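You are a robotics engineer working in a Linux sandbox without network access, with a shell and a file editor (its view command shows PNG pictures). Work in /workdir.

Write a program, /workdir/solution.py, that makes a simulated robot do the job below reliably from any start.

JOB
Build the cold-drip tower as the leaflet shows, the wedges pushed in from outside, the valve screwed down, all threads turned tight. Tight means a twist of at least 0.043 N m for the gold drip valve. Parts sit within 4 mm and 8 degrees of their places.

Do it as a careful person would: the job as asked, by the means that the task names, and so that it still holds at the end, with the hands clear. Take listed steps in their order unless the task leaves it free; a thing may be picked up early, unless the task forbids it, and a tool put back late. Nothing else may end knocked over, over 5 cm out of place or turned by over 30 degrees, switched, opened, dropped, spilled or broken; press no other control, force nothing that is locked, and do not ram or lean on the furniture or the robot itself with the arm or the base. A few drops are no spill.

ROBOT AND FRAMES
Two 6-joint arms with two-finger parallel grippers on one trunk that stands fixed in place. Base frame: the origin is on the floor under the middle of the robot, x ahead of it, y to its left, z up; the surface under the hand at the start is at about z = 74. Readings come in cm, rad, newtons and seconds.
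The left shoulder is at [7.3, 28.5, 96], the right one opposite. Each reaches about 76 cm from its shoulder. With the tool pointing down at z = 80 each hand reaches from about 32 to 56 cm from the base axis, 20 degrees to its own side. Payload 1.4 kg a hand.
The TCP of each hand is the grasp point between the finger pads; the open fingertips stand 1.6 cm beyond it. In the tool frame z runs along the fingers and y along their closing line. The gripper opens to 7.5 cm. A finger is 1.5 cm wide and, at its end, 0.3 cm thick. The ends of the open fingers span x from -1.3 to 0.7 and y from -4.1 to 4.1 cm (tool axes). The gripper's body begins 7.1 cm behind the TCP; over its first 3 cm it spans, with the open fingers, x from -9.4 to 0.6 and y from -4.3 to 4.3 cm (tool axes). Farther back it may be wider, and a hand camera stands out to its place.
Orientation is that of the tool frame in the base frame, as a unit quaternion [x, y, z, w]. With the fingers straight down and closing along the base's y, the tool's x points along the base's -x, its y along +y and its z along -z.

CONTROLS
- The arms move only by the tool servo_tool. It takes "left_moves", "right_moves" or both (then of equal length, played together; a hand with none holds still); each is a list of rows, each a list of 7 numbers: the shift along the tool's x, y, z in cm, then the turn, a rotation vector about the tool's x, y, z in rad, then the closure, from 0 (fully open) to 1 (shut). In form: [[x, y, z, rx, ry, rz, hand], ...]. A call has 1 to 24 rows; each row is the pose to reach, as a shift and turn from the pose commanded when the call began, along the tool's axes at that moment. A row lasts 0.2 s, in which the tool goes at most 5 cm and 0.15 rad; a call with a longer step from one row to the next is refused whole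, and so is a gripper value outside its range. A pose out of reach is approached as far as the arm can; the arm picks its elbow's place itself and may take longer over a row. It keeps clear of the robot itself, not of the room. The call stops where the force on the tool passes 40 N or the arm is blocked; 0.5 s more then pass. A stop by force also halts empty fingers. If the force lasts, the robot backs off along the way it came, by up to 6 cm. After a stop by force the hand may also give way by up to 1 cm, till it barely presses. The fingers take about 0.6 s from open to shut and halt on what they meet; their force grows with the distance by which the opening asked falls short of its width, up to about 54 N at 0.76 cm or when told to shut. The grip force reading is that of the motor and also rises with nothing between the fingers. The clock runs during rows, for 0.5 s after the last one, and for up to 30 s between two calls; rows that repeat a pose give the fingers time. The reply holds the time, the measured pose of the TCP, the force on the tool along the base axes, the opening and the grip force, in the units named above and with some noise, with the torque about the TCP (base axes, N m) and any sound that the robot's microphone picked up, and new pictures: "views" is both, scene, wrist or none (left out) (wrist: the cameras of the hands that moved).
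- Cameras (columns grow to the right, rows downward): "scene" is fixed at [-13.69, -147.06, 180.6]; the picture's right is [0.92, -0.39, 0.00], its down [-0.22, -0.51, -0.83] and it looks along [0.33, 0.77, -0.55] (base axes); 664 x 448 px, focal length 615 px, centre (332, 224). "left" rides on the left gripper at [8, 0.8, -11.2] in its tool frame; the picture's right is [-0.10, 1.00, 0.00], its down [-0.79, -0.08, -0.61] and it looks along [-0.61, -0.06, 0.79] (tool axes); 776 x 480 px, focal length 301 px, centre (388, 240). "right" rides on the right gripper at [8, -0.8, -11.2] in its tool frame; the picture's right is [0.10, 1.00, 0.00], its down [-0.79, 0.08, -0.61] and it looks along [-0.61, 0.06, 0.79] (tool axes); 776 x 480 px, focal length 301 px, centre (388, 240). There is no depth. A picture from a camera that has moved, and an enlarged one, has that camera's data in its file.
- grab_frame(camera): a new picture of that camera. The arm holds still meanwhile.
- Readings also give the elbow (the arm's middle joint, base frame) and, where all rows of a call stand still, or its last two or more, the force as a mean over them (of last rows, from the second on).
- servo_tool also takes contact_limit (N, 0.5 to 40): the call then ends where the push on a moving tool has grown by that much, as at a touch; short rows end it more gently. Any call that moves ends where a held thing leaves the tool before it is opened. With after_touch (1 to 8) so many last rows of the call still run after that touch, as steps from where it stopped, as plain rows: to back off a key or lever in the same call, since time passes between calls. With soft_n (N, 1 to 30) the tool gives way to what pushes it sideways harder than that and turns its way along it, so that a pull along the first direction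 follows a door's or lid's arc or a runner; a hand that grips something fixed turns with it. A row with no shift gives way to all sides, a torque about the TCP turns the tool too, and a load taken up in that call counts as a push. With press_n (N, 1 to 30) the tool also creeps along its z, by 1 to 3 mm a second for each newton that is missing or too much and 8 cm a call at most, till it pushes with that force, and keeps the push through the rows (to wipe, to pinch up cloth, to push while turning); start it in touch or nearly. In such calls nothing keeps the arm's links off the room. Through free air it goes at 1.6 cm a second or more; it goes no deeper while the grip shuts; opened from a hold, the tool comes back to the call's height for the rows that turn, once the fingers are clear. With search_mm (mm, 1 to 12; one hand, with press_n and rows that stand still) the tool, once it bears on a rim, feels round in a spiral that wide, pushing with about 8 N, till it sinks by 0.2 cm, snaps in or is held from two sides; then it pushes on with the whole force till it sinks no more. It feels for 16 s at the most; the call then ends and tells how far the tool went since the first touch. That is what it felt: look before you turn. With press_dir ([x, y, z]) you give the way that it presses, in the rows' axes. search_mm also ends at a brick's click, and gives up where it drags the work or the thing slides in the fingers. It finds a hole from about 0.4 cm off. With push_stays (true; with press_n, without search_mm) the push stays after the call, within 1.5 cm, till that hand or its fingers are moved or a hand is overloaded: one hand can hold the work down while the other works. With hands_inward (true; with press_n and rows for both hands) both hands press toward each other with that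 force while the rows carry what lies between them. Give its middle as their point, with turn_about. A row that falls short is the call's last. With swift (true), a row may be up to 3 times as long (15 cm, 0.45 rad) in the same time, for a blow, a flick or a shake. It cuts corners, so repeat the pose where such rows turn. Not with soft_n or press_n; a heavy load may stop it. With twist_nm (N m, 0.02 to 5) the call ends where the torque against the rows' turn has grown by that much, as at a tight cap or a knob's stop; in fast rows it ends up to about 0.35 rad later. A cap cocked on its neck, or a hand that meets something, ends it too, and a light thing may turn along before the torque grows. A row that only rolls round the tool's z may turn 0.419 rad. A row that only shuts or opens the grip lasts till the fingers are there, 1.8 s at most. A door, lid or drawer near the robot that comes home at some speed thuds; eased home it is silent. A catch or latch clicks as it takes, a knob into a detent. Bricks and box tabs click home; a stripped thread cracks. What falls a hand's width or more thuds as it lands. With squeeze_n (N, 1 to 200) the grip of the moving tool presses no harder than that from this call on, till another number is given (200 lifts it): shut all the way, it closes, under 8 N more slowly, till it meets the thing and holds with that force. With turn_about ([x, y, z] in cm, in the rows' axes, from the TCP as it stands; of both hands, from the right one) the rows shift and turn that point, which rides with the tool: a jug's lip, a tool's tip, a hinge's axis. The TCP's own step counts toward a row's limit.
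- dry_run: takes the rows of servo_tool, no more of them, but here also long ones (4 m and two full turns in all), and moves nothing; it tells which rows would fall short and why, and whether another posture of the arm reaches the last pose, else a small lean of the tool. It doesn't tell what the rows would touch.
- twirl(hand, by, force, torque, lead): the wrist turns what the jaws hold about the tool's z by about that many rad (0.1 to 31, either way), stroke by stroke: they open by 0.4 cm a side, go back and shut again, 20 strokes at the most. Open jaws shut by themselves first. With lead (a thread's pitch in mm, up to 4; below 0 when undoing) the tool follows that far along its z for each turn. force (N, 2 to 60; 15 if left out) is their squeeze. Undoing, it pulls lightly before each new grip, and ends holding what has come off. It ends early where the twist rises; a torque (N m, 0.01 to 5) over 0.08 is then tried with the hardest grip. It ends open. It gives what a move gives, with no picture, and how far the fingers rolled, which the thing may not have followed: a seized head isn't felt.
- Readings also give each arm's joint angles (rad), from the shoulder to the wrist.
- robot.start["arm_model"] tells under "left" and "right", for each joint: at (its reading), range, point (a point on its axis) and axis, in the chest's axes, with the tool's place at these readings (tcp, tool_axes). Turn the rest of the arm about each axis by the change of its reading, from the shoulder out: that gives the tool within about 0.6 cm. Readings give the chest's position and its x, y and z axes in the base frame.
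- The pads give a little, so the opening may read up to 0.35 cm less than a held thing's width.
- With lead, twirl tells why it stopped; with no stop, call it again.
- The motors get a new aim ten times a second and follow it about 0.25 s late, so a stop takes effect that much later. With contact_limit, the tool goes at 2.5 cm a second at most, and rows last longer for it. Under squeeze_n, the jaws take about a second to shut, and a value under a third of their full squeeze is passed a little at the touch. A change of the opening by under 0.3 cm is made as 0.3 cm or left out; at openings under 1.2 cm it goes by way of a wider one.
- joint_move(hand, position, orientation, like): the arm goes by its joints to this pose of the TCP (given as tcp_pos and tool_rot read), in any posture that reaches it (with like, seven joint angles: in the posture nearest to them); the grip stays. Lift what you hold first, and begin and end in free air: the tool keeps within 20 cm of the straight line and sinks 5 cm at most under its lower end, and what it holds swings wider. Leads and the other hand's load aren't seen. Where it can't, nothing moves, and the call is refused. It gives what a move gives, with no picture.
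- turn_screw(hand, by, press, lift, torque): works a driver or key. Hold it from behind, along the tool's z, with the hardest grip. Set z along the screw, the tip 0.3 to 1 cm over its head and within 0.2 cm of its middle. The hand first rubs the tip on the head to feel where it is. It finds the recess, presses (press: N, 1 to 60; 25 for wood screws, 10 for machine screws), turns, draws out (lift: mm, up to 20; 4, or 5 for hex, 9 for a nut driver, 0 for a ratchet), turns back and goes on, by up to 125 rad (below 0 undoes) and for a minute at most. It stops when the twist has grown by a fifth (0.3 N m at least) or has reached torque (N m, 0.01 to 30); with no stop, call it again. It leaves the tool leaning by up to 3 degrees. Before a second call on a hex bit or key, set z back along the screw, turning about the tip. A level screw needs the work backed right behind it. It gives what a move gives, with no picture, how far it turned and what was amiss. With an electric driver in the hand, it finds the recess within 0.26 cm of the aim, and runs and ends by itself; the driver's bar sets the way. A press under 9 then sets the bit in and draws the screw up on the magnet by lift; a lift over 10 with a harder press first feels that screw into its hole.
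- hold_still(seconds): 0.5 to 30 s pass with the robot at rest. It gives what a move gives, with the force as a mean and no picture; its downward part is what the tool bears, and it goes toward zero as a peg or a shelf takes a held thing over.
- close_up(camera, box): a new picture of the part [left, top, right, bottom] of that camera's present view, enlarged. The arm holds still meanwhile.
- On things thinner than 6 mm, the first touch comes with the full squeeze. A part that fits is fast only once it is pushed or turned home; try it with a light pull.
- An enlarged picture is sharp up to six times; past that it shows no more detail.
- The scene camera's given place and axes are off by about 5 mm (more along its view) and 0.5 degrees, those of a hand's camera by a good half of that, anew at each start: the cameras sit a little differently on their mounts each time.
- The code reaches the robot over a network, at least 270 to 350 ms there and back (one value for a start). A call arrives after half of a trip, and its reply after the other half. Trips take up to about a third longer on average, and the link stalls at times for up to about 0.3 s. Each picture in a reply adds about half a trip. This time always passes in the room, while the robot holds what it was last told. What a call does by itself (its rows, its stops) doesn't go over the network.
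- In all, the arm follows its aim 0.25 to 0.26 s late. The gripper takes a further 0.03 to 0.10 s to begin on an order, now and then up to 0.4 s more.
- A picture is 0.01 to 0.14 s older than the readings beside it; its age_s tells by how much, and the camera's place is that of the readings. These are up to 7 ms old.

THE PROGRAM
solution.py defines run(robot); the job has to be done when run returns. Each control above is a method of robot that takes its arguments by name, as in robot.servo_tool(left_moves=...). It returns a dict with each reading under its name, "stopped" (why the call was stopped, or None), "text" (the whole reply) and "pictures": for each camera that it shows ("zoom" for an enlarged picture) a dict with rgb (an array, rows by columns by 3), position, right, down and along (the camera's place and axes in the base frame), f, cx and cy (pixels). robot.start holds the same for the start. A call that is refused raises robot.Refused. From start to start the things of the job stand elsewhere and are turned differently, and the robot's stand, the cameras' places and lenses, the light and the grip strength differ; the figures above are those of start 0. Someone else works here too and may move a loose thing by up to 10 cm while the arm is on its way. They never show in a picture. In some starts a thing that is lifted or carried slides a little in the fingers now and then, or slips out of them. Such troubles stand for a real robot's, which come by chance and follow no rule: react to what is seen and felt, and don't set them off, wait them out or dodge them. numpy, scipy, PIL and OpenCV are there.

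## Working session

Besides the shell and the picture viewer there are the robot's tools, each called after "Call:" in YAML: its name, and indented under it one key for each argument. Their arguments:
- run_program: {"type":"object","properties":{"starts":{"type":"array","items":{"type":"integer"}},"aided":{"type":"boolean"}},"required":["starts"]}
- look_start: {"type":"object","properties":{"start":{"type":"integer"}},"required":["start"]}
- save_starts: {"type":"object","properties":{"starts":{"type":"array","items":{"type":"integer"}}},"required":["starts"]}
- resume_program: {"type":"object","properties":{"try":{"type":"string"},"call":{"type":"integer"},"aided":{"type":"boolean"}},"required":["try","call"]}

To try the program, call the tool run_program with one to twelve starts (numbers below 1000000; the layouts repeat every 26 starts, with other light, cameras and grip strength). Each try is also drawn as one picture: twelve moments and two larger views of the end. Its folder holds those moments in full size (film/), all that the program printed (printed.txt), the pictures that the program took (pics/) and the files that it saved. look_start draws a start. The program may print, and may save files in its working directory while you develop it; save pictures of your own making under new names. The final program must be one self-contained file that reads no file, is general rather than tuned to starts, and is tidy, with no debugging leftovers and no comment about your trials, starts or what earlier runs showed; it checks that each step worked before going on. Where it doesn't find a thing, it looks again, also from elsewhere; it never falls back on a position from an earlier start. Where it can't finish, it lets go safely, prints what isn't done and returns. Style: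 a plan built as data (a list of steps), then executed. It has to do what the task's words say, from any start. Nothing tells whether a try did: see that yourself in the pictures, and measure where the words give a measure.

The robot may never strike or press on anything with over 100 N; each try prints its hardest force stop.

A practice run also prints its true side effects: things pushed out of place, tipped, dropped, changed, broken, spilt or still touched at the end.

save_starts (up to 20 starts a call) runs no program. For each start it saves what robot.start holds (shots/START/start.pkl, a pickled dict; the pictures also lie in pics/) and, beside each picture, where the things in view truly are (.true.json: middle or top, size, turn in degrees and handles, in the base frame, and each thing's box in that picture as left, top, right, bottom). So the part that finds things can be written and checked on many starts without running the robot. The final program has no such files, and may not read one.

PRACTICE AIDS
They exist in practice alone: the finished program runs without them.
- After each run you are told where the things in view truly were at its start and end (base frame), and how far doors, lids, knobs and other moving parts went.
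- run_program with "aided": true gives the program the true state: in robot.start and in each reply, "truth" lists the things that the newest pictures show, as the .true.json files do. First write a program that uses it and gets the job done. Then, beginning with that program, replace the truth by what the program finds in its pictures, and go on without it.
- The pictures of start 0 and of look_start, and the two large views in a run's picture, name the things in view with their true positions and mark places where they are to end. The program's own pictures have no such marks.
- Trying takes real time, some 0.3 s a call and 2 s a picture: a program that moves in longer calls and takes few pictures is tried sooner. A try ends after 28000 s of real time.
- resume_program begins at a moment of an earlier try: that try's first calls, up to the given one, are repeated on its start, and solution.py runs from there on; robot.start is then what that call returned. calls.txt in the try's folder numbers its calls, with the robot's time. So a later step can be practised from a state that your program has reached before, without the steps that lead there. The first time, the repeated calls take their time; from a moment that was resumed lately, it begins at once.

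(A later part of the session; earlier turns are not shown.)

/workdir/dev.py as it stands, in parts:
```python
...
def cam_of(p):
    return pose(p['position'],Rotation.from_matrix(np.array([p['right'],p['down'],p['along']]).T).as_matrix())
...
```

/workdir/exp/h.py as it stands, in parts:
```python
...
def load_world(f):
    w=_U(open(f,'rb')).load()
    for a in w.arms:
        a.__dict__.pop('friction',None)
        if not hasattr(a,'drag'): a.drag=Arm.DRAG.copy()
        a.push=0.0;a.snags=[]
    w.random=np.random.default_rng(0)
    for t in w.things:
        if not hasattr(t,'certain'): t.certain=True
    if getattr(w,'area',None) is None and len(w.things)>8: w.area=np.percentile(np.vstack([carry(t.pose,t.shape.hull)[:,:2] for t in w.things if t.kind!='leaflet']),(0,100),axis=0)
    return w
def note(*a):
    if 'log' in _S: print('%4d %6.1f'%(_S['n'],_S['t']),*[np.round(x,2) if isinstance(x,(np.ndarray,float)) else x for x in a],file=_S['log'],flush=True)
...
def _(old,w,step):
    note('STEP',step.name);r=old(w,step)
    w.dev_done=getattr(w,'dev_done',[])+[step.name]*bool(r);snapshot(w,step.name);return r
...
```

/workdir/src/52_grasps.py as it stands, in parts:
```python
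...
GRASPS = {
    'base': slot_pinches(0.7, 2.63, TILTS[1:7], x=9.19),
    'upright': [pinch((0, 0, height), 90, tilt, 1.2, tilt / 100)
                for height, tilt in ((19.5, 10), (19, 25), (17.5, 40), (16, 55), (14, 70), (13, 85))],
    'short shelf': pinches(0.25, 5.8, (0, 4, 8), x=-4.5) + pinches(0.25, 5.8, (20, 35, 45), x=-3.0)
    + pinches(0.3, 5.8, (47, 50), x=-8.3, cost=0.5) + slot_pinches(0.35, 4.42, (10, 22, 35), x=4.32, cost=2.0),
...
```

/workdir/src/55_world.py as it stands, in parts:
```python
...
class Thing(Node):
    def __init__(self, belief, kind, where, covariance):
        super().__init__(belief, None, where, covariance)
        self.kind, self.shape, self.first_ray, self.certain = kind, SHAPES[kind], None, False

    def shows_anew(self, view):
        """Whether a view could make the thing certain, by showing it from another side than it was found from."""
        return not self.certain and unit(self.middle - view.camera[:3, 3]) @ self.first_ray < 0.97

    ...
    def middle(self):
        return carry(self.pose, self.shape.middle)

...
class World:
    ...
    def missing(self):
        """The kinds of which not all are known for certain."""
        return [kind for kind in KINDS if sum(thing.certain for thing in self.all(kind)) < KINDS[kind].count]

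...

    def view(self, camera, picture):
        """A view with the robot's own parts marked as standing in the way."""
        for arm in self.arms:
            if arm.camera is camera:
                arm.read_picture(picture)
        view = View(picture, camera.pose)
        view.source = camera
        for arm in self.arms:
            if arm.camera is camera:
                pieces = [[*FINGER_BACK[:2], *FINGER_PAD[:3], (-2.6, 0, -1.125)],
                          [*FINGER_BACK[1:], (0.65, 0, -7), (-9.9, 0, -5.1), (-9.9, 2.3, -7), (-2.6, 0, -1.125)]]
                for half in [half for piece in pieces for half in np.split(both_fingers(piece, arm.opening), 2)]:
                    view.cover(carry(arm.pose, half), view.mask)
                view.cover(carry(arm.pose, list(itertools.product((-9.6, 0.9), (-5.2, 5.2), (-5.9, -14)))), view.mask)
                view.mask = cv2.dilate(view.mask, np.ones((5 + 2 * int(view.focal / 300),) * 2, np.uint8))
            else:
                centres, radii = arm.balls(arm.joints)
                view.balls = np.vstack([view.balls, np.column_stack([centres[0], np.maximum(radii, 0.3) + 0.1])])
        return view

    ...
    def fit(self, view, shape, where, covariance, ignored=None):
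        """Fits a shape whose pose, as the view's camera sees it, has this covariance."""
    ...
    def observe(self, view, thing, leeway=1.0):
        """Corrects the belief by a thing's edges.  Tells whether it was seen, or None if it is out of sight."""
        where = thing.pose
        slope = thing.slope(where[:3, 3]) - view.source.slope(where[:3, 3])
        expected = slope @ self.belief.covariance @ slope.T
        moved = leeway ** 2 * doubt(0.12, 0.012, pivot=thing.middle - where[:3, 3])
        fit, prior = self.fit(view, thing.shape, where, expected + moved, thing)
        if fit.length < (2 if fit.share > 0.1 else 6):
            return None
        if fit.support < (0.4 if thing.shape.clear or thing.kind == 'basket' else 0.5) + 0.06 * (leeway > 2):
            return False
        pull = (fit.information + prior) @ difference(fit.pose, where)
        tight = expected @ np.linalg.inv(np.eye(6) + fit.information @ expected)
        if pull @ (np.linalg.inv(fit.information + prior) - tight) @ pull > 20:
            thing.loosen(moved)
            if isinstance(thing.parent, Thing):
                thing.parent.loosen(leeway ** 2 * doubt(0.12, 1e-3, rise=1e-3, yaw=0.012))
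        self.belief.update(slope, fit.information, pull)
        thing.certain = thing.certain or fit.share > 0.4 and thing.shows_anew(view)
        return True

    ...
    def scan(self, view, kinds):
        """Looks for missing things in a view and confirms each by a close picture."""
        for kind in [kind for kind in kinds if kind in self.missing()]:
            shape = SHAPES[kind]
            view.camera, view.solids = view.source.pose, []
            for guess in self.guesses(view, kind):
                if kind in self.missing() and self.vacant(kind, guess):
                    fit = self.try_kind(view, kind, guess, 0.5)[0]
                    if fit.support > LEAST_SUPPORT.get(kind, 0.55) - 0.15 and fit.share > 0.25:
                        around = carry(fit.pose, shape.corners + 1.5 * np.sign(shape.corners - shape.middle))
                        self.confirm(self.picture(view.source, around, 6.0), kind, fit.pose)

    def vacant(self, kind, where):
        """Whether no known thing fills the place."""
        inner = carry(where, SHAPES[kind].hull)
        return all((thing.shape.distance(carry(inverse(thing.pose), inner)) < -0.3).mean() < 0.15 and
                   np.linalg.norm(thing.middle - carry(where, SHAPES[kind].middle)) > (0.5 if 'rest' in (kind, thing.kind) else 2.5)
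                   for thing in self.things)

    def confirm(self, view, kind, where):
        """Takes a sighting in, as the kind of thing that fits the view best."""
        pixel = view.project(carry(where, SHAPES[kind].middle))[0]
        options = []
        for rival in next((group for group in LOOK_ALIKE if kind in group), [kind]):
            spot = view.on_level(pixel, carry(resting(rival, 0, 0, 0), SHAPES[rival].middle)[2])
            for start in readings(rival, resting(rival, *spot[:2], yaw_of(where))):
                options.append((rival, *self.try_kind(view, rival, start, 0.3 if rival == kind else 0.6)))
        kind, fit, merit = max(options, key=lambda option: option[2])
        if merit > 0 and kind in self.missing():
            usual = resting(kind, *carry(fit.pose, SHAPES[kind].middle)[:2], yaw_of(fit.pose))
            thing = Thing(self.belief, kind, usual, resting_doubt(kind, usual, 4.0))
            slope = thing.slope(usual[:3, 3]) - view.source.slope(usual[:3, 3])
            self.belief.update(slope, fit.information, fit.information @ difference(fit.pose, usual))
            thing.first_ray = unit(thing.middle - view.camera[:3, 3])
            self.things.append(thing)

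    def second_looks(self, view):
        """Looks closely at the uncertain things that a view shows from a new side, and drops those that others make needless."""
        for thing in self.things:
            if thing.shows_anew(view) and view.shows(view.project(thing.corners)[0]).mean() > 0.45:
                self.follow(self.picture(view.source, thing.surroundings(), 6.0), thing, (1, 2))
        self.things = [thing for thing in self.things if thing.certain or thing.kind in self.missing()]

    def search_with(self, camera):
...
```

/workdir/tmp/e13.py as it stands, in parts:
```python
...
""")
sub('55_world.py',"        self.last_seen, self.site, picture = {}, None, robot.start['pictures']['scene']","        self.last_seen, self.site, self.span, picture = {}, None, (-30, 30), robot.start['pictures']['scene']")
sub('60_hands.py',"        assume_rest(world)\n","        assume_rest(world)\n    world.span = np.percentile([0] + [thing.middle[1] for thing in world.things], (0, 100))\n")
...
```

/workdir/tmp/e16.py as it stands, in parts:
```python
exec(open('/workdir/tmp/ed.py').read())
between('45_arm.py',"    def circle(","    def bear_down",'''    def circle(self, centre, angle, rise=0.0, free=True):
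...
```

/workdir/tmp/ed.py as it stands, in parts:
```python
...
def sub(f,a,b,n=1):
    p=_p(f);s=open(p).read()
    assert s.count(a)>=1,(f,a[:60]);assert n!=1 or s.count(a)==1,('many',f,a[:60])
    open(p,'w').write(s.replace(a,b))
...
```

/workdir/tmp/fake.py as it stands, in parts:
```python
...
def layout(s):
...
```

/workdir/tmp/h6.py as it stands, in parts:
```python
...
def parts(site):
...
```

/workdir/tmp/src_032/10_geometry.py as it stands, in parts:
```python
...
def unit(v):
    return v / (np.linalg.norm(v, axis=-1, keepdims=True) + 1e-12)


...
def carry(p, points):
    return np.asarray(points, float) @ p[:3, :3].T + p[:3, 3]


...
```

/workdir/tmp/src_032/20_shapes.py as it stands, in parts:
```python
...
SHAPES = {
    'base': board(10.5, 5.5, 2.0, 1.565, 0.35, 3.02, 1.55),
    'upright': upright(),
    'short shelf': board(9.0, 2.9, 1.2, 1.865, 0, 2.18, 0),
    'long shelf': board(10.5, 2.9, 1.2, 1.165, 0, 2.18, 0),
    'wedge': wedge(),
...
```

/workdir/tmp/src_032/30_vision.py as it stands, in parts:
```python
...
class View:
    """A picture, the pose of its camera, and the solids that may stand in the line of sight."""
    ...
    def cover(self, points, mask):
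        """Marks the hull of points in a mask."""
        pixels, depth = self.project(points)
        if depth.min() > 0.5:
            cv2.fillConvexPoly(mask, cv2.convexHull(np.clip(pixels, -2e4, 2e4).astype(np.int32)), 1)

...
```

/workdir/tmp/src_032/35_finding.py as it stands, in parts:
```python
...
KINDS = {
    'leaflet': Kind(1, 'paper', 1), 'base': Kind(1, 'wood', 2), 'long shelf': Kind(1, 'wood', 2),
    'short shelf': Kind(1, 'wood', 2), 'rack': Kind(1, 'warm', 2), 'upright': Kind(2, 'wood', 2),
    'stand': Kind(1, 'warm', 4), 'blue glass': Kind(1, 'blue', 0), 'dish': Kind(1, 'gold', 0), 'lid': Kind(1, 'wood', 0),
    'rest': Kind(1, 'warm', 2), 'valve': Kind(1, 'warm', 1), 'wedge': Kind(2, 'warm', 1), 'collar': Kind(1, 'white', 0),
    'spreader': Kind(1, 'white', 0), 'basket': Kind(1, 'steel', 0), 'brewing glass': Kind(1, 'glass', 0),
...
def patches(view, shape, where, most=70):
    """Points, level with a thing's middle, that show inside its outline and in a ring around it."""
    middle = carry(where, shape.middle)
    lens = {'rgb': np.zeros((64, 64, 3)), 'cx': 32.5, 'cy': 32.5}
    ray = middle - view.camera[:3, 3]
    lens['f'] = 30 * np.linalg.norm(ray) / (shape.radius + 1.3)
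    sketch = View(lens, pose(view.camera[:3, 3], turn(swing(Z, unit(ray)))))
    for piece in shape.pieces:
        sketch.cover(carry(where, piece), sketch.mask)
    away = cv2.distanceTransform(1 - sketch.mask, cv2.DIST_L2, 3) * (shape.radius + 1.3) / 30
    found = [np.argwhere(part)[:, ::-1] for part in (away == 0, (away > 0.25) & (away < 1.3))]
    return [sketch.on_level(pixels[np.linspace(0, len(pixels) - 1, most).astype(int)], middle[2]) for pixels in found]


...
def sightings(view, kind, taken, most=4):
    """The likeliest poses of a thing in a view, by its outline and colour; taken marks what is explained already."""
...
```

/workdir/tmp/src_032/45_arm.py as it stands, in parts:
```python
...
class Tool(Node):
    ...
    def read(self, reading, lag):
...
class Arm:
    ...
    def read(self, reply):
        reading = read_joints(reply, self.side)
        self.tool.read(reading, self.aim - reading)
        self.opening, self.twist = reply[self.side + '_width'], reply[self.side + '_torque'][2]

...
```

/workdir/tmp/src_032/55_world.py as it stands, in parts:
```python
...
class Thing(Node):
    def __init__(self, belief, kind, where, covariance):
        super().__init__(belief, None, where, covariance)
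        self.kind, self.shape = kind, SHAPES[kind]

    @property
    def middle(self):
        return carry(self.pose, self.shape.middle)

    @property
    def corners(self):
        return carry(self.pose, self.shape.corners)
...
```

```bash
cd /workdir && cat src/60_hands.py src/70_site.py; for s in 9 10 8; do head -8 runs/033_start$s/log.txt | cut -c1-260; done
```

```text
# ---------------------------------------------------------------- moving about

def space_for(arm, without=(), opening=None):
    """The room as it is now, for an arm with what it holds."""
    world = arm.world
    things = {thing: thing.pose for thing in world.things if thing is not arm.held and thing not in without}
    return Space(arm, things, opening, load_of(arm), world.other(arm))


def travel(arm, joints):
    if np.isnan(joints).any():
        raise Trouble(f'the {arm.side} arm cannot reach there')
    try:
        way = space_for(arm).route(joints, 0.08)
    except Blocked:
        back_away(arm, least=7)
        arm.snags.append(arm.tool.outer @ chain(joints)[0, 6])
        way = space_for(arm).route(joints, 0.025)
    for via in way:
        if np.abs(via - arm.joints).max() > 0.03:
            arm.swing_to(via)


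def apart(arm, joints, other, other_joints):
    """The least distance between two arms over rows of their joint angles."""
    (centres, radii), (other_centres, other_radii) = arm.balls(joints), other.balls(other_joints)
    return (cdist(np.vstack(centres), np.vstack(other_centres)) - np.tile(radii, len(centres))[:, None]
            - np.tile(other_radii, len(other_centres))).min()


def park(arm):
    travel(arm, np.array([arm.outward * 1.1, -0.3, 0.45, -0.45, 0, 0]))


def make_room(arm, postures):
    """Parks the other arm if it is near an arm's way to some postures."""
    other, postures = arm.world.other(arm), np.nan_to_num(np.reshape(postures, (-1, 6)))
    if apart(other, other.joints, arm, np.vstack([np.linspace(arm.joints, postures[0], 4)[1:], postures])) < 12:
        park(other)


LOOKOUTS = ((32, 46, 96, 5, 6), (36, 34, 96, 20, 38), (32, 10, 96, -70, 22), (24, 40, 96, 5, -10), (44, 58, 102, 35, 30),
            (30, 30, 98, -95, 5), (44, 14, 98, -20, 22))


def lookout(arm, x, y, z, heading, tilt):
    """A high posture from which the hand's camera sees a part of the arm's side of the table."""
    return arm.solve(pose((x, y * arm.outward, z), tool_axes(heading * arm.outward * DEG, tilt * DEG)))


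def search_from_lookouts(world, least=0):
    """Takes each arm's camera to its lookouts, to the least number of them or until all things are known."""
    for arm in world.arms:
        park(arm)
    if world.missing():
        world.search_with(world.scene)
    for number, spot in enumerate(LOOKOUTS):
        for arm in world.arms:
            joints = lookout(arm, *spot)
            if number < least or world.missing():
                make_room(arm, joints)
                if space_for(arm).clearance(joints)[0] > 2.5:
                    travel(arm, joints)
                    world.search_with(arm.camera)


def look_again(world, kind, attempt):
    """Looks for a lost thing: first from where the cameras are, then from the lookouts."""
    if attempt:
        return search_from_lookouts(world)
    spot = world.last_seen.get(kind, np.zeros(3))
    for camera in sorted([arm.camera for arm in world.arms], key=lambda eye: np.linalg.norm(eye.pose[:3, 3] - spot))[:1] + [world.scene]:
        if kind in world.missing():
            world.search_with(camera)


def find_lost(world):
    """Looks for whatever has left its place, so that nothing is set down on it."""
    for kind, attempt in itertools.product(list(world.last_seen), range(2)):
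        if len(world.all(kind)) < KINDS[kind].count:
            look_again(world, kind, attempt)


def assume_rest(world):
    """A rest that does not show is taken to lie square under the raised shelves."""
    raised = [thing for thing in world.things if thing.kind.endswith('shelf') and thing.pose[2, 3] > TABLE + 0.4]
    if raised:
        where = resting('rest', *np.mean([shelf.middle[:2] for shelf in raised], axis=0), yaw_of(raised[0].pose) + np.pi / 2)
        world.things.append(Thing(world.belief, 'rest', where, resting_doubt('rest', where, 2.0)))
        world.things[-1].certain = True


def survey(world):
    """Finds all things and calibrates the arms on them."""
    for arm in world.arms:
        arm.resync()
        world.find_fingers(arm)
    world.scan(world.picture(world.scene), ['leaflet', 'rack', 'upright'])
    search_from_lookouts(world, least=2)
    if not world.all('rest'):
        assume_rest(world)
    found = [carry(thing.pose, thing.shape.hull)[:, :2] for thing in world.things if thing.certain and thing.kind != 'leaflet']
    if len(found) < 8:
        raise Trouble('too few of the parts are to be seen')
    world.area = np.percentile(np.vstack(found), (0, 100), axis=0)


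# ---------------------------------------------------------------- choosing where to build

Standin = namedtuple('Standin', 'name shape')
Rehearsal = namedtuple('Rehearsal', 'cost aside giving')
Rehearsal.__doc__ = "What building at a site costs, the parts to put aside first, and each kind's costs at its seat."
STOPOVER_COST = 2.5
NEAREST_X, SITE_GAP = 19.0, 1.5
HARDEST_FIRST = ('first wedge', 'second wedge', 'short shelf', 'long shelf', 'valve', 'lid')


def room_at(shape, where, things):
    """The gap between a shape at a pose and the nearest of some things."""
    back = inverse(where)
    return min([shape.distance(carry(back @ there, thing.shape.hull)).min() for thing, there in things.items()
                if np.linalg.norm(carry(back @ there, thing.shape.middle) - shape.middle) < shape.radius + thing.shape.radius + 6] + [6.0])


def move_cost(arms, kind, taking, giving):
    """The cost of bringing a part, directly or by way of the table."""
    detour = np.min(taking) + np.min(giving) + STOPOVER_COST if kind != 'upright' else np.inf
    return min(best_move(arms, kind, taking, giving).cost, detour)


def movable(thing):
    """Whether a thing is a part that lies flat on the table and may be put aside."""
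    return thing.kind in GRASPS and thing.kind not in ('upright', 'valve') and thing.pose[2, 3] < TABLE + 0.3


def clearing_costs(world, loose):
    """What it costs to put each movable part aside before the building begins."""
    return {thing: min(np.min([taking_costs(arm, thing, where, obstacles(world, thing)) for arm in world.arms]), 40) + STOPOVER_COST + 1
            for thing, where in loose.items() if movable(thing)}


def remoteness(x, y):
    """How far a spot lies from the middle of the area in which both hands work best."""
    return np.hypot((x - 33) / 6, (y + 6) / 11)


def rehearse(world, site, loose, clearing, limit=np.inf):
    """Goes through the building at a site among the loose things in thought, until the cost passes a limit."""
    aside = [thing for thing in clearing if room_at(SHAPES['base'], site, {thing: loose[thing]}) < SITE_GAP]
    total, poses, rooms, givings = remoteness(*site[:2, 3]) ** 2 + sum(clearing[thing] for thing in aside), {'base': site}, {}, {}
    things = {**{thing: where for thing, where in loose.items() if thing not in aside}, Standin('base', SHAPES['base']): site}
    for name, seat in SEATS.items():
        part = next((thing for thing in things if thing in loose and thing.kind == seat.kind), None)
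        things = {thing: where for thing, where in things.items() if thing is not part}
        rooms[name], poses[name] = (part, things), seat_pose(seat, poses)
        things = {**things, Standin(name, SHAPES[seat.kind]): poses[name]}
    for name in sorted(SEATS, key=lambda name: name not in HARDEST_FIRST):
        part, things = rooms[name]
        giving = givings[SEATS[name].kind] = [giving_costs(arm, SEATS[name], poses, things) for arm in world.arms]
        cost = np.min(giving)
        total += 20 * (cost > TOO_COSTLY)
        if part and cost < TOO_COSTLY:
            early = clearing.get(part, np.inf) + cost
            cost = move_cost(world.arms, part.kind, [taking_costs(arm, part, part.pose, things) for arm in world.arms], giving)
            aside += [part] * bool(early < min(cost, 30) - 1)
            cost = min(cost, early)
        total += min(cost, 30)
        if total > limit:
            return Rehearsal(np.inf, aside, givings)
    for name in ('first wedge', 'second wedge'):
        total += min(np.min([clamping_costs(arm, poses[name], rooms[name][1]) for arm in world.arms]), 20)
    return Rehearsal(total + best_stroke(world.arms, poses['valve'], rooms['lid'][1])[0], aside, givings)


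def sites(world, loose):
    """Poses for the base, each unlike those before it; first the handy ones that have room around them and need little clearing."""
    spots, half = np.array(list(itertools.product(np.arange(25, 53, 1.5), np.arange(-39, 31, 1.5)))), SHAPES['base'].high[:2]
    options = []
    for yaw in np.arange(0, 180, 10) * DEG:
        axes = turn(Z * yaw)[:2, :2]
        corners = spots[:, None] + SHAPES['base'].corners[:, :2] @ axes.T
        ranks = remoteness(*spots.T) + 0.3 * abs(np.cos(yaw)) + 99 * ~(world.within(corners, 0.7) & (corners[..., 0].min(1) > NEAREST_X))
        for thing, where in loose.items():
            points = carry(where, thing.shape.hull)
            gaps = np.linalg.norm(np.maximum(np.abs((spots @ axes)[:, None] - points[:, :2] @ axes) - half, 0), axis=2)
            crowding = 0.3 * np.exp(-np.maximum(gaps - 0.6 * np.minimum(points[:, 2] - TABLE, 8), 0).min(1) / 2.5)
            ranks += np.where(gaps.min(1) < SITE_GAP, 0.8 if movable(thing) else 99, crowding)
        options += [(rank, *spot, yaw) for rank, spot in zip(ranks, spots) if rank < 99]
    chosen = np.zeros((0, 3))
    for _, *site in sorted(options):
        if (np.hypot(np.linalg.norm(chosen[:, :2] - site[:2], axis=1) / 4, wrap(chosen[:, 2] - site[2], np.pi) / 0.3) > 1).all():
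            chosen = np.vstack([chosen, site])
            yield flat_pose(*site)
   0    0.0 STEP look over the table
  66   19.2   searched scene [  2.  27. 214.] missing ['leaflet', 'base', 'long shelf', 'short shelf', 'rack', 'upright', 'stand', 'blue glass', 'dish', 'lid', 'rest', 'valve', 'wedge', 'collar', 'spreader', 'basket', 'brewing glass', 'carafe'] unsure 
 118   90.9   searched scene [  1.  27. 214.] missing ['leaflet', 'base', 'short shelf', 'upright', 'stand', 'blue glass', 'dish', 'lid', 'rest', 'valve', 'wedge', 'collar', 'spreader', 'basket', 'brewing glass', 'carafe'] unsure 
 142  127.1   searched left [ 23.  46. 106.] missing ['leaflet', 'base', 'short shelf', 'upright', 'stand', 'blue glass', 'dish', 'lid', 'rest', 'valve', 'wedge', 'collar', 'spreader', 'basket', 'brewing glass', 'carafe'] unsure 
 161  151.5   searched right [ 22. -46. 106.] missing ['leaflet', 'base', 'short shelf', 'upright', 'dish', 'rest', 'valve', 'wedge', 'basket'] unsure 
 205  196.8   searched scene [  1.  27. 215.] missing ['leaflet', 'base', 'short shelf', 'dish', 'rest', 'valve', 'wedge', 'basket'] unsure 
 245  246.9   searched scene [  1.  27. 215.] missing ['leaflet', 'base', 'short shelf', 'dish', 'rest', 'valve', 'wedge', 'basket'] unsure 
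 283  292.7   searched scene [  1.  27. 215.] missing ['leaflet', 'base', 'short shelf', 'dish', 'rest', 'valve', 'wedge', 'basket'] unsure 
   0    0.0 STEP look over the table
  58   19.7   searched scene [ -5. -91. 142.] missing ['leaflet', 'base', 'long shelf', 'short shelf', 'rack', 'upright', 'stand', 'blue glass', 'dish', 'lid', 'rest', 'valve', 'wedge', 'collar', 'spreader', 'basket', 'brewing glass', 'carafe'] unsure 
  80   69.6   searched left [ 25.  45. 107.] missing ['leaflet', 'base', 'short shelf', 'rack', 'upright', 'stand', 'blue glass', 'dish', 'lid', 'rest', 'valve', 'wedge', 'collar', 'spreader', 'basket', 'brewing glass', 'carafe'] unsure 
 102   93.1   searched right [ 23. -46. 106.] missing ['leaflet', 'base', 'short shelf', 'rack', 'upright', 'blue glass', 'rest', 'valve', 'wedge', 'brewing glass', 'carafe'] unsure 
 156  144.4   searched scene [ -6. -91. 142.] missing ['leaflet', 'base', 'short shelf', 'blue glass', 'rest', 'valve', 'wedge', 'brewing glass', 'carafe'] unsure 
 203  201.3   searched scene [ -6. -91. 142.] missing ['leaflet', 'base', 'short shelf', 'blue glass', 'rest', 'valve', 'wedge', 'brewing glass', 'carafe'] unsure 
 251  255.6   searched scene [ -6. -91. 142.] missing ['leaflet', 'base', 'short shelf', 'blue glass', 'rest', 'valve', 'wedge', 'brewing glass', 'carafe'] unsure 
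 267  290.0   searched left [ 23.  46. 106.] missing ['leaflet', 'base', 'short shelf', 'blue glass', 'rest', 'valve', 'wedge', 'brewing glass', 'carafe'] unsure 
   0    0.0 STEP look over the table
  55   19.0   searched scene [ 15.  -6. 221.] missing ['leaflet', 'base', 'long shelf', 'short shelf', 'rack', 'upright', 'stand', 'blue glass', 'dish', 'lid', 'rest', 'valve', 'wedge', 'collar', 'spreader', 'basket', 'brewing glass', 'carafe'] unsure 
  93   85.5   searched scene [ 15.  -6. 221.] missing ['leaflet', 'upright', 'stand', 'blue glass', 'dish', 'valve', 'wedge', 'collar', 'spreader', 'basket', 'brewing glass', 'carafe'] unsure 
 111  111.3   searched left [ 23.  46. 106.] missing ['leaflet', 'upright', 'stand', 'blue glass', 'dish', 'valve', 'wedge', 'collar', 'spreader', 'basket', 'brewing glass', 'carafe'] unsure 
 123  129.8   searched right [ 21. -47. 105.] missing ['leaflet', 'upright', 'stand', 'dish'] unsure [('leaflet', [83.0, 1.0]), ('upright', [72.0, 32.0]), ('upright', [72.0, 41.0]), ('stand', [59.0, -34.0])]
 133  140.4   searched left [ 23.  30. 100.] missing ['leaflet', 'upright', 'stand', 'dish'] unsure [('leaflet', [83.0, 1.0]), ('upright', [72.0, 32.0]), ('stand', [59.0, -34.0])]
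 141  149.0   searched right [ 23. -30. 100.] missing ['leaflet', 'upright', 'dish'] unsure [('leaflet', [83.0, 1.0]), ('upright', [72.0, 32.0])]
 150  158.3   searched left [ 29.  21. 103.] missing ['upright', 'dish'] unsure [('upright', [72.0, 32.0]), ('dish', [36.0, -5.0])]
```

```bash
cd /workdir && cat tmp/lw.py; cat dev.py | head -60; ls runs/033_start9/pics | sed -n 120,150p; sed -n 60,75p runs/033_start9/calls.txt | cut -c1-160
```

```text
exec(open('/workdir/tmp/fake.py').read())
exec(open('/workdir/exp/h.py').read().split("def note")[0])
def records(d):
    out=[];f=open(d+'/obs.pkl','rb')
    while True:
        try: out.append(pickle.load(f))
        except Exception: return out
def truth_of(n): return [(NAMES[t['name']],np.array(t['centre']),t) for t in layout(n%26) if t['name'] in NAMES]
import glob,pickle,sys,json,time,os
os.environ.setdefault('OPENBLAS_NUM_THREADS','1')
for _f in sorted(glob.glob('/workdir/src/*.py')): exec(compile(open(_f).read(),_f,'exec'))
from PIL import Image
np.set_printoptions(precision=3,suppress=True,linewidth=170)
NAMES={'walnut tower base':'base','walnut upright':'upright','bamboo wedge':'wedge','short walnut shelf':'short shelf','long walnut shelf':'long shelf','gold drip dish':'dish','small glass carafe':'carafe','white carafe collar':'collar','short brewing glass':'brewing glass','steel tea basket':'basket','white drip spreader':'spreader','tall blue water glass':'blue glass','round walnut lid':'lid','gold drip valve':'valve'}
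def true_pose(t):
    k=NAMES.get(t['name'])
    if k is None: return None,None
    S=SHAPES[k];R=turn(Z*t['yaw']*DEG)
    if k=='wedge':R=R@turn(Z*np.pi)
    if k=='valve':R=R@turn(Y*t['tilt']*DEG)
    return k,pose(np.array(t['centre'])-R@S.middle,R)
def cam_of(p):
    return pose(p['position'],Rotation.from_matrix(np.array([p['right'],p['down'],p['along']]).T).as_matrix())
def draw(view,items,crop=True,size=None,gain=True,im=None):
    im=view.rgb.astype(float)
    if gain: im=(np.clip(im/np.percentile(im,99.5),0,1)**.7*255)
    im=im.astype(np.uint8);box=[0,0,*view.size];PP=[]
    for S,T in items:
        P=view.edges(S,T,gap=4)[0];PP.append(view.project(carry(T,P))[0])
    if crop and PP and len(np.vstack(PP)):
        A=np.vstack(PP);c=(A.min(0)+A.max(0))/2;h=(A.max(0)-A.min(0)).max()*.6;box=[c[0]-h,c[1]-h,c[0]+h,c[1]+h]
    s=(size or 440)/(box[2]-box[0]) if crop else (size or view.size[0])/view.size[0]
    M=np.array([[s,0,-box[0]*s],[0,s,-box[1]*s]]);out=cv2.warpAffine(im,M,(round((box[2]-box[0])*s),round((box[3]-box[1])*s)),flags=cv2.INTER_CUBIC)
    for i,P in enumerate(PP):
        for u in P: cv2.circle(out,tuple(((u-box[:2])*s*16).astype(int).tolist()),12,[(255,0,0),(0,255,0),(255,255,0),(0,255,255),(255,0,255)][i%5],-1,cv2.LINE_AA,4)
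    return out
def sheet(ims,cols,name='tmp/v.png'):
    h=max(i.shape[0] for i in ims);w=max(i.shape[1] for i in ims);W=np.zeros((h*((len(ims)+cols-1)//cols),w*cols,3),np.uint8)
    for n,i in enumerate(ims): W[h*(n//cols):h*(n//cols)+i.shape[0],w*(n%cols):w*(n%cols)+i.shape[1]]=i
    Image.fromarray(W).save(name)
def plot(series,w=400,h=220,title='',ylim=None,dots=True):
    im=np.full((h,w,3),255,np.uint8);xs=np.concatenate([np.asarray(s[0],float) for s in series]);ys=np.concatenate([np.asarray(s[1],float) for s in series])
    x0,x1=xs.min(),xs.max()+1e-9;y0,y1=ylim or (np.nanmin(ys),np.nanmax(ys)+1e-9)
    f=lambda x,y:(int(30+(x-x0)/(x1-x0)*(w-36)),int(h-14-(y-y0)/(y1-y0)*(h-30)))
    cv2.line(im,f(x0,0),f(x1,0),(200,200,200))
    for i,(x,y) in enumerate(series):
        c=[(220,0,0),(0,140,0),(0,0,220),(200,120,0),(160,0,160),(0,150,150)][i%6];P=[f(a,b) for a,b in zip(x,y) if np.isfinite(b)]
        if dots!='only':cv2.polylines(im,[np.array(P)],False,c,1,cv2.LINE_AA)
        if dots:
            for p in P:cv2.circle(im,p,1,c,-1)
    for t,p in((title,(40,11)),('%.3g'%y1,(0,22)),('%.3g'%y0,(0,h-14)),('%.3g'%x0,(30,h-2)),('%.3g'%x1,(w-40,h-2))):cv2.putText(im,t,p,0,.38,(0,0,0),1,cv2.LINE_AA)
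    return im
070_zoom.png
071_zoom.json
071_zoom.png
072_zoom.json
072_zoom.png
073_zoom.json
073_zoom.png
074_zoom.json
074_zoom.png
076_zoom.json
076_zoom.png
079_left.json
079_left.png
080_zoom.json
080_zoom.png
081_zoom.json
081_zoom.png
087_zoom.json
087_zoom.png
090_zoom.json
090_zoom.png
091_scene.json
091_scene.png
092_zoom.json
092_zoom.png
093_zoom.json
093_zoom.png
094_zoom.json
094_zoom.png
098_scene.json
098_scene.png
60 59.5 s close_up
61 60.8 s close_up
62 61.5 s close_up
63 62.2 s close_up
64 62.9 s close_up
65 63.6 s close_up
66 64.4 s close_up
67 68.7 s servo_tool
68 69.0 s grab_frame
69 69.7 s close_up
70 70.2 s close_up
71 73.0 s servo_tool
72 75.8 s servo_tool
73 78.3 s servo_tool
74 79.3 s joint_move
75 79.8 s close_up
```

```bash
cd /workdir && cat src/75_jobs.py
```

```text
# ---------------------------------------------------------------- the steps

def loose_parts(world, kind):
    """The parts of a kind that are not in their places; looks for them if none is known."""
    for attempt in range(3):
        parts = [thing for thing in world.all(kind) if thing not in world.placed.values()]
        if parts:
            return [thing for thing in parts if thing.certain] or parts[-KINDS[kind].count:]
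        look_again(world, kind, attempt)
    raise Trouble(f'the {kind} is not to be seen')


def stopovers(world, thing):
    """Free seats for a thing on the part of the table that things were seen on, the handiest first."""
    things = obstacles(world, thing)
    spots = sorted(itertools.product(range(28, 62, 3), range(-54, 55, 3)),
                   key=lambda spot: np.hypot(spot[0] - 36, abs(spot[1]) - 15) + 25 * (spot[0] % 2 or spot[1] % 2))
    yaws = np.arange(0, 360 / KINDS[thing.kind].turns, 30) * DEG if KINDS[thing.kind].turns else [0.0]
    seats = (on_table(thing.kind, x, y, yaw) for x, y in spots for yaw in yaws)
    return (seat for seat in seats if world.within(carry(seat.local, thing.shape.corners), -1.0)
            and room_at(thing.shape, seat.local, things) > 2.5)


def plan_move(world, thing, seat):
    """The best first move toward a seat, and where it leads: to that seat, or to a stopover for a new grasp."""
    things = obstacles(world, thing)
    taking = [taking_costs(arm, thing, thing.pose, things) for arm in world.arms]
    giving = [giving_costs(arm, seat, world.poses(), things) for arm in world.arms]
    move = best_move(world.arms, thing.kind, taking, giving)
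    best, least = (move.cost, move, seat), np.min(taking) + np.min(giving) + STOPOVER_COST
    for stopover in itertools.islice(stopovers(world, thing), 80 * (thing.kind != 'upright')):
        if best[0] < least + 2 or least > 3 * TOO_COSTLY:
            break
        there = [taking_costs(arm, thing, stopover.local, things) for arm in world.arms]
        move = best_move(world.arms, thing.kind, taking, there)
        cost = move.cost + best_move(world.arms, thing.kind, there, giving).cost + STOPOVER_COST
        best = min(best, (cost, move, stopover), key=lambda option: option[0])
    return best


def put_down(arm):
    """Sets what an arm holds on a free spot of the table."""
    world, thing = arm.world, arm.held
    hold, things = arm.hold._replace(tool=inverse(thing.local)), obstacles(world, thing)
    seats = list(itertools.islice(stopovers(world, thing), 0, 200, 1 if thing.shape.round else 3))
    costs = [giving_costs(arm, seat, {}, things, [hold]).min() + 0.02 * rank for rank, seat in enumerate(seats)]
    if not seats:
        raise Trouble(f'there is no room for the {thing.kind} on the table')
    place(arm, seats[np.argmin(costs)])


def fetch(world, seat):
    """Picks up a part for a seat; tells the arm, and the seat or the stopover to which it is to bring the part."""
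    thing, (cost, move, goal) = min(((thing, plan_move(world, thing, seat)) for thing in loose_parts(world, seat.kind)),
                                    key=lambda option: option[1][0])
    if cost > OUT_OF_REACH and draw_in(world, thing, obstacles(world, thing)):
        cost, move, goal = plan_move(world, thing, seat)
    if cost > 3 * TOO_COSTLY:
        raise Trouble(f'no hand can bring the {seat.kind} to its place')
    pick(thing, move)
    return move.arm, goal


def bring(world, seat):
    """Brings a part of the seat's kind into the seat."""
    for _ in range(4):
        arm, goal = next(((arm, seat) for arm in world.arms if arm.held), None) or fetch(world, seat)
        try:
            place(arm, goal)
            if goal is seat:
                return
        except Awkward:
            put_down(arm)
    raise Trouble(f'the {seat.kind} cannot be taken in a way that suits its place')


def fit_part(world, name):
    bring(world, SEATS[name])


def put_aside(world, thing, giving):
    """Moves a part to a free spot away from the tower's site, from which it can later go on to its seat."""
    things, tower = obstacles(world, thing), {Standin('base', SHAPES['base']): world.site}
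    draw_in(world, thing, things)
    taking, options = [taking_costs(arm, thing, thing.pose, things) for arm in world.arms], []
    seats = (seat for seat in stopovers(world, thing) if room_at(thing.shape, seat.local, tower) >= 6)
    for seat in itertools.islice(seats, 100):
        there = [taking_costs(arm, thing, seat.local, things) for arm in world.arms]
        move, nearness = best_move(world.arms, thing.kind, taking, there), 20 / np.linalg.norm((seat.local - world.site)[:2, 3])
        options.append((move.cost + move_cost(world.arms, thing.kind, there, giving) + nearness ** 2, move, seat))
    if not options:
        raise Trouble(f'there is no room for the {thing.kind} on the table')
    _, move, seat = min(options, key=lambda option: option[0])
    if move.cost > 3 * TOO_COSTLY:
        raise Trouble(f'no hand can put the {thing.kind} aside')
    pick(thing, move)
    place(move.arm, seat)


def gather(world):
    """Draws in the parts that lie too far out, or too close to the robot, to be taken."""
    for thing in list(world.things):
        draw_in(world, thing, {}, TOO_COSTLY / 2)


def choose_site(world):
    """Settles where the hands can best build the tower; that may be where the base is."""
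    base, = loose_parts(world, 'base')
    loose = obstacles(world, base)
    clearing = clearing_costs(world, loose)
    least, world.site = rehearse(world, base.pose, loose, clearing).cost - STOPOVER_COST, base.pose
    for count, site in enumerate(itertools.islice(sites(world, loose), 50)):
        if count > 15 and least < 33:
            break
        cost = rehearse(world, site, loose, clearing, least).cost
        if cost < least:
            least, world.site = cost, site


def set_base(world):
    """Clears the site and puts the base there."""
    for arm in world.arms:
        if arm.held and arm.held.kind != 'base':
            put_down(arm)
    base, = loose_parts(world, 'base')
    loose = obstacles(world, base)
    rehearsal = rehearse(world, world.site, loose, clearing_costs(world, loose))
    for thing in rehearsal.aside:
        put_aside(world, thing, rehearsal.giving[thing.kind])
    if np.linalg.norm(difference(world.site, base.pose)[:2]) > 0.5 or abs(wrap(yaw_of(world.site) - yaw_of(base.pose), np.pi)) > 0.05:
        bring(world, on_table('base', *world.site[:2, 3], yaw_of(world.site)))
    world.placed['base'], = loose_parts(world, 'base')
```

```bash
cd /workdir && cat > tmp/r_idx.py <<'E'
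exec(open('/workdir/dev.py').read())
import traceback
p=json.load(open('runs/033_start9/pics/079_left.json'));p['rgb']=np.array(Image.open('runs/033_start9/pics/079_left.png').convert('RGB'))
v=View(p,cam_of(p));v.solids=[]
for k in KINDS:
    if k=='upright':continue
    try: print(k,len(sightings(v,k,v.mask.copy())))
    except Exception: print(k,traceback.format_exc()[-500:])
E
python3 tmp/r_idx.py; cat src/30_vision.py | sed -n 1,75p
```

```text
leaflet und = (points + shifts[:, None] for points in patches(view, SHAPES[kind], where))
                                                             ~~~~~~~^^^^^^^^^^^^^^^^^^^^^^^^^^^
  File "/workdir/src/35_finding.py", line 83, in patches
    return [sketch.on_level(pixels[np.linspace(0, len(pixels) - 1, most).astype(int)], middle[2]) for pixels in found]
                            ~~~~~~^^^^^^^^^^^^^^^^^^^^^^^^^^^^^^^^^^^^^^^^^^^^^^^^^^^
IndexError: index 0 is out of bounds for axis 0 with size 0

base 4
long shelf 4
short shelf 4
rack 4
stand 4
blue glass 0
dish 0
lid 4
rest 4
valve 4
wedge 4
collar 0
spreader 0
basket 1
brewing glass 0
carafe 1


# ---------------------------------------------------------------- fitting a model to a picture

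Fit = namedtuple('Fit', 'pose information support length share')
Fit.__doc__ = """A fitted pose and how well the picture fixes it; the part of the edges in sight that was found,
their length, and what share they are of the thing's edges."""


class View:
    """A picture, the pose of its camera, and the solids that may stand in the line of sight."""

    def __init__(self, picture, camera):
        self.rgb, self.camera = picture['rgb'], camera
        self.focal, self.centre = picture['f'], np.array([picture['cx'], picture['cy']]) - 0.5
        self.size = np.array(self.rgb.shape[1::-1])
        self.mask = np.zeros(self.rgb.shape[:2], np.uint8)
        self.solids, self.balls = [], np.zeros((0, 4))
        self.levels = {}

    def level(self, scale):
        """The picture with evened-out noise, reduced by a power of two."""
        if scale not in self.levels:
            if scale == 1:
                self.levels[1] = cv2.GaussianBlur(16 * np.sqrt(self.rgb + np.float32(8)), (0, 0), 0.7)
            else:
                self.levels[scale] = cv2.pyrDown(self.level(scale // 2))
        return self.levels[scale]

    @cached_property
    def grain(self):
        """The size of the steps in colour that the noise makes."""
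        pixels = (np.mgrid[0.05:0.95:20j, 0.05:0.95:20j].reshape(2, -1).T) * self.size + np.random.default_rng(0).uniform(size=(400, 2))
        return np.median(self.steps(pixels, np.tile((0.8, 0.6), (400, 1)), 0, 1))

    def project(self, points):
        """Pixels and depths of points."""
        local = (points - self.camera[:3, 3]) @ self.camera[:3, :3]
        depth = np.maximum(local[..., 2], 1e-3)
        return self.centre + self.focal * local[..., :2] / depth[..., None], depth

    def on_level(self, pixels, height):
        """Where the rays of these pixels meet a level plane."""
        flat = (np.asarray(pixels, float) - self.centre) / self.focal
        rays = np.concatenate([flat, np.ones_like(flat[..., :1])], -1) @ self.camera[:3, :3].T
        return self.camera[:3, 3] + rays * (height - self.camera[2, 3]) / np.minimum(rays[..., 2:], -1e-3)

    def shows(self, pixels, margin=4):
        inside = ((pixels >= margin) & (pixels < self.size - margin)).all(-1)
        index = np.clip(pixels, 0, self.size - 1).astype(int)
        return inside & (self.mask[index[..., 1], index[..., 0]] == 0)

    def edges(self, shape, where, gap=4.0, most=320):
        """Visible edge points of a shape, in its frame and about gap pixels apart, their tangents, and the edges' length."""
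        eye = carry(inverse(where), self.camera[:3, 3])
        points, tangents = map(np.vstack, zip((shape.points, shape.tangents), shape.outline(eye)))
        shown = np.flatnonzero(self.shows(self.project(carry(where, points))[0]))
        apart = shape.SPACING * self.focal / np.linalg.norm(eye - shape.middle)
        stride = max(1, int(gap / apart), len(shown) // (2 * most))
        points, tangents = points[shown[::stride]], tangents[shown[::stride]]
        keep = ~shape.hides(points, eye) & (np.abs((unit(points - eye) * tangents).sum(1)) < 0.96)
        outer = carry(where, points)
        rays = unit(outer - self.camera[:3, 3])
        for other, there in self.solids:
            offset = carry(there, other.middle) - self.camera[:3, 3]
            near = keep & (offset @ offset - (rays @ offset) ** 2 < other.radius ** 2)
            if near.any():
                back = inverse(there)
                keep[near] = ~other.hides(carry(back, outer[near]), carry(back, self.camera[:3, 3]))
        offsets = self.balls[:, :3] - self.camera[:3, 3]
        along = rays @ offsets.T
        within = self.balls[:, 3] ** 2 - (offsets ** 2).sum(1) + along ** 2
        length = np.linalg.norm(outer - self.camera[:3, 3], axis=1)[:, None]
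        keep &= ~((within > 0) & (along > 0) & (along - np.sqrt(np.abs(within)) < length)).any(1)
        return points[keep], tangents[keep], keep.sum() * stride * shape.SPACING
```

```bash
cd /workdir && cat tmp/q9.py; timeout 500 python3 tmp/q9.py 2>&1 | tail -30 | cut -c1-250
```

```text
exec(open('/workdir/tmp/ov.py').read().split("if __name__")[0])
import collections
R=collections.defaultdict(list)
for d in sorted(glob.glob('/workdir/runs/033_*')):
    last=int(os.path.basename(sorted(glob.glob(d+'/w_*'))[0])[2:6]);B=collections.defaultdict(list);s=int(d.split('start')[1])
    T=[(k,np.array(c)) for k,c,t in truth_of(s)]
    for r in records(d):
        if r[0]=='obs' and r[1]<=last and r[3] and r[6][4]>.4:
            m=carry(r[5],SHAPES[r[2]].middle);real=[i for i,(k,c) in enumerate(T) if k==r[2] and np.linalg.norm(c[:2]-m[:2])<3]
            B[r[2],real[0] if real else (None if r[2] not in GRASPS else tuple((m[:2]/4).round()*4))].append(r[6][2])
    for (k,i),v in B.items():
        if isinstance(i,tuple): print('false?',s,k,i,np.round(v,2))
        else: R[k].append(int(100*max(v)))
for k,v in R.items(): print(k,LEAST_SUPPORT.get(k,.55),sorted(v))
false? 10 long shelf (np.float64(40.0), np.float64(24.0)) [0.84]
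false? 3 wedge (np.float64(32.0), np.float64(68.0)) [0.53 0.64]
stand 0.55 [93, 95, 95, 96, 97, 98, 98, 99, 100]
dish 0.55 [66, 84, 92, 95, 95, 95, 96, 100]
basket 0.5 [71, 72, 85, 87, 87, 89, 89, 89, 93]
lid 0.55 [71, 76, 78, 85, 88, 89, 89, 91, 94]
wedge 0.5 [77, 78, 80, 83, 88, 90, 90, 91, 94, 94, 95, 96, 98, 98, 100]
spreader 0.5 [77, 80, 80, 81, 83, 89, 91, 92, 94]
collar 0.55 [84, 85, 94, 95, 95, 95, 96, 96, 98]
upright 0.55 [90, 94, 94, 94, 94, 95, 95, 95, 96, 96, 96, 96, 96, 97, 97, 98, 98, 99, 99, 100]
rack 0.6 [97, 98, 99, 99, 100, 100, 100, 100, 100, 100]
long shelf 0.68 [90, 94, 95, 96, 96, 97, 97, 98, 99, 100]
leaflet 0.55 [55, 94, 100, 100, 100]
rest 0.55 [78, 91, 94, 95, 97, 97, 98, 99, 100]
base 0.65 [90, 96, 97, 97, 98, 98, 98, 99, 99]
short shelf 0.68 [80, 87, 91, 93, 94, 96, 97, 100]
valve 0.5 [77, 84, 85, 86, 89, 90, 93]
blue glass 0.42 [52, 58, 68, 69, 70, 71, 74, 81]
carafe 0.42 [55, 74, 83, 83, 85, 86, 87]
brewing glass 0.42 [43, 46, 47, 55, 57, 61, 62, 63]
```

```bash
cd /workdir && cat > tmp/r_lay.py <<'E'
exec(open('/workdir/tmp/lw.py').read())
for n in range(20):
    L=layout(n);P=np.array([t['centre'] for t in L if t['name'] in NAMES and NAMES[t['name']] in GRASPS]);
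    oth=[(t['name'],np.round(t['centre'][:2]).tolist()) for t in L if t['name'] not in NAMES]
    print(n,P[:,:2].min(0).round(),P[:,:2].max(0).round(),np.median(P[:,1]).round(),[o for o in oth if 'leaflet' in o[0] or 'rack' not in o[0] and 'rest' not in o[0] and 'stand' not in o[0]][:5])
E
python3 tmp/r_lay.py | cut -c1-220
```

```text
0 [ 23. -56.] [58. 20.] -23.0 []
1 [ 24. -58.] [60. 24.] -30.0 []
2 [ 28. -54.] [63. 28.] -25.0 []
3 [ 24. -63.] [60. 17.] -28.0 []
4 [ 29. -49.] [61. 36.] -7.0 []
5 [ 26. -72.] [66. 28.] -26.0 []
6 [ 36. -44.] [69. 43.] -8.0 []
7 [ 28. -58.] [66. 31.] -19.0 []
8 [ 32. -49.] [72. 41.] -11.0 []
9 [ 22. -50.] [55. 38.] -11.0 []
10 [ 21. -65.] [59. 22.] -28.0 []
11 [ 30. -53.] [80. 31.] -27.0 []
12 [ 26. -26.] [70. 54.] 15.0 []
13 [ 25. -65.] [59. 23.] -22.0 []
14 [ 26. -40.] [74. 34.] -3.0 []
15 [ 26. -40.] [68. 45.] -13.0 []
16 [ 26. -52.] [64. 21.] -24.0 []
17 [ 25. -52.] [65. 32.] -25.0 []
18 [ 24. -61.] [65. 26.] -27.0 []
19 [ 22. -58.] [61. 33.] -23.0 []
```

```bash
cd /workdir && python3 - <<'E'
exec(open('/workdir/tmp/ed.py').read())
sub('35_finding.py',"""        sketch.cover(carry(where, piece), sketch.mask)
    away""","""        sketch.cover(carry(where, piece), sketch.mask)
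    sketch.mask[:3], sketch.mask[32, 32] = 0, 1
    away""")
sub('55_world.py',"""        self.kind, self.shape, self.first_ray, self.certain = kind, SHAPES[kind], None, False
""","""        self.kind, self.shape = kind, SHAPES[kind]
        self.first_ray, self.credit, self.certain = None, 0.0, kind == 'leaflet'

    def witness(self, view, support):
        \"\"\"Notes a fit; a thing is certain once it has fitted well and has been seen from two sides.\"\"\"
        self.credit = max(self.credit, support)
        self.certain = self.certain or self.shows_anew(view) and self.credit > (0.42 if self.shape.clear else 0.7)
""")
sub('55_world.py',"""        thing.certain = thing.certain or fit.share > 0.4 and thing.shows_anew(view)
""","""        if fit.share > 0.4:
            thing.witness(view, fit.support)
""")
sub('55_world.py',"""            thing.first_ray = unit(thing.middle - view.camera[:3, 3])
""","""            thing.first_ray, thing.credit = unit(thing.middle - view.camera[:3, 3]), fit.support
""")
sub('55_world.py',"""    def view(self, camera, picture):""","""    def strays(self, where):
        \"\"\"Whether a pose lies too far to the side of the known things to be on their table.\"\"\"
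        return len(self.things) > 10 and abs(where[1, 3] - np.median([thing.middle[1] for thing in self.things])) > 70

    def view(self, camera, picture):""")
sub('55_world.py',"if kind in self.missing() and self.vacant(kind, guess):","if kind in self.missing() and self.vacant(kind, guess) and not self.strays(guess):")
sub('55_world.py',"""        self.things = [thing for thing in self.things if thing.certain or thing.kind in self.missing()]
""","""        self.things = [thing for thing in self.things if not self.strays(thing.pose)]
        self.things = [thing for thing in self.things if thing.certain or thing.kind in self.missing()]
""")
sub('75_jobs.py',"or parts[-KINDS[kind].count:]","or [max(parts, key=lambda thing: thing.credit)]")
sub('exp/h.py',"if not hasattr(t,'certain'): t.certain=True","t.__dict__.setdefault('certain',True);t.__dict__.setdefault('credit',1.0)")
sub('exp/h.py',"""    note('STEP',step.name);r=old(w,step)""","""    def act(*a):
        try: step.action(*a)
        except Trouble: raise
        except Exception: note('ERROR',traceback.format_exc()[-900:]);raise
    note('STEP',step.name);r=old(w,step._replace(action=act))""")
E
python3 tmp/r_idx.py | head -3; grep -n "PICK dish" -A14 runs/033_start17/log.txt | cut -c1-200 | head -40; cat tmp/q11.py; cat tmp/q10.py
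```

```text
leaflet 4
base 4
long shelf 4
77: 576  736.9 PICK dish right cost 1.96 tilt 15 [ 38.58 -41.09  74.74]
78- 583  749.3   steer r tool z7.03 [-0.7 -1.   0.8] [-11  -7  -2] x0.4 F [1.1, 1.1, 2.7] w 7.33  r:sta99 r:val76 r:col78 r:lid78 r:spr- r:dis100 r:dis99
79- 585  752.7   steer r tool z5.08 [-1.7  2.3 -6.7] [8 8 5] x2.7 F [-0.6, -0.1, 6.8] w 7.31  r:dis96
80- 587  755.8   steer r tool z5.05 [-1.6  1.9 -6.4] [5 7 5] x2.6 F [-2.2, 0.5, 8.1] w 7.31  r:dis96
81- 589  758.8   steer r tool z4.96 [-2.1  2.5 -5.6] [0 8 4] x2.2 F [-2.7, 1.1, 8.4] w 7.31  r:dis96
82- 591  762.3   steer r tool z2.05 [3.2 4.3 2.3] [ 1 -6  5] x2.7 F [-1.0, -0.1, 3.1] w 7.33  r:dis93
83- 593  765.1   steer r tool z2.07 [ 1.7 -0.3  2.1] [ 2 -5 -3] x1.3 F [4.4, -0.8, -3.3] w 7.33  r:dis94
84- 595  768.0   steer r tool z2.07 [ 1.7 -0.3  2.2] [ 2 -5 -4] x1.3 F [4.1, -0.7, -3.5] w 7.33  r:dis93
85- 597  770.8   steer r tool z2.09 [ 1.5 -0.4  1.9] [ 2 -4 -4] x1.2 F [4.6, -0.3, -4.5] w 7.33  r:dis94
86- 600  776.5   held [ 0.68  0.05 -2.07  0.82 -3.48  2.53] w 5.7
87- 600  776.5 PLACE dish
88- 613  806.2   cams [[32.0, -6.0, 101.0], [25.0, 20.0, 85.0]]
89- 617  815.0   steer r dish z3.43 [-0.6 -0.9  2.7] [-4 -1 -7] x0.7 F [0.7, -2.2, 2.9] w 5.7  l:col- r:bas77 r:dis93 l:bas76 l:dis- r:bas90 r:dis92 l:bas76 l:dis85
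90- 620  818.4   steer r dish z2.20 [ 0.2 -0.1  2.1] [ 0 -4 -3] x1.0 F [0.1, 0.1, 1.3] w 5.7  r:bas91 r:dis92 l:bas84 l:dis84
91- 623  821.9   steer r dish z2.12 [0.3 0.7 3. ] [  0  -3 -12] x1.5 F [5.9, 4.8, -3.7] w 5.7  r:bas88 r:dis92 l:bas86 l:dis85
"""q11.py RUN snapshot kind n0 n1: least gaps of the arms to a thing at the ends of the calls"""
exec(open('/workdir/tmp/lw.py').read())
d=glob.glob('/workdir/runs/*'+sys.argv[1])[0];w=load_world(sorted(glob.glob(d+'/w_*'))[int(sys.argv[2])]);t=w.all(sys.argv[3])[0];prev={}
for r in records(d):
    if r[0]=='call' and int(sys.argv[4])<=r[1]<=int(sys.argv[5]):
        for a,p in zip(w.arms,r[6]):
            J=a.solve(p);P=prev.get(a.side,J);prev[a.side]=J
            if np.abs(J-P).max()>.01:
                c,rad=a.balls(np.linspace(P,J,12),r[4][a.side+'_width']);g=np.array([t.shape.distance(carry(inverse(t.pose),x))-rad for x in c]);i,j=np.unravel_index(g.argmin(),g.shape)
                if g.min()<3.5: print(r[1],a.side,'gap %.1f at %d/11'%(g.min(),i),'ball',carry(inverse(a.tool.outer@chain(np.linspace(P,J,12)[i])[0,6]),c[i,j]).round(1),rad[j].round(1),'tcp',p[:3,3].round(1),'F',r[4][a.side+'_force'],'dq',np.round(J-P,2))
exec(open('/workdir/tmp/ov.py').read().split("if __name__")[0])
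d=glob.glob('/workdir/runs/*'+sys.argv[1])[0];V=views_of(d);spot=np.array(eval(sys.argv[2]),float);n0,n1=int(sys.argv[3]),int(sys.argv[4]);ims=[]
for n in sorted(V):
    if n0<=n<=n1 and V[n]['obs']:
        v=make_view(d,n,V[n],V[n]['obs'][-1]);px,dep=v.project(spot[None])
        if dep[0]>3 and v.shows(px,10)[0] and not any(s.hides(carry(inverse(T),spot[None]),carry(inverse(T),v.camera[:3,3]))[0] for s,T in v.solids if np.linalg.norm(T[:2,3]-spot[:2])>4):
            h=int(min(11*v.focal/dep[0],400));c=cv2.resize(cv2.getRectSubPix(v.rgb,(2*h,2*h),tuple(px[0].tolist())),(200,200));cv2.putText(c,'%d %s'%(n,V[n]['cam']),(3,14),0,.5,(255,0,0),2);ims.append(c)
print(len(ims));sheet([ims[i] for i in np.unique(np.linspace(0,len(ims)-1,16).astype(int))],8)
```

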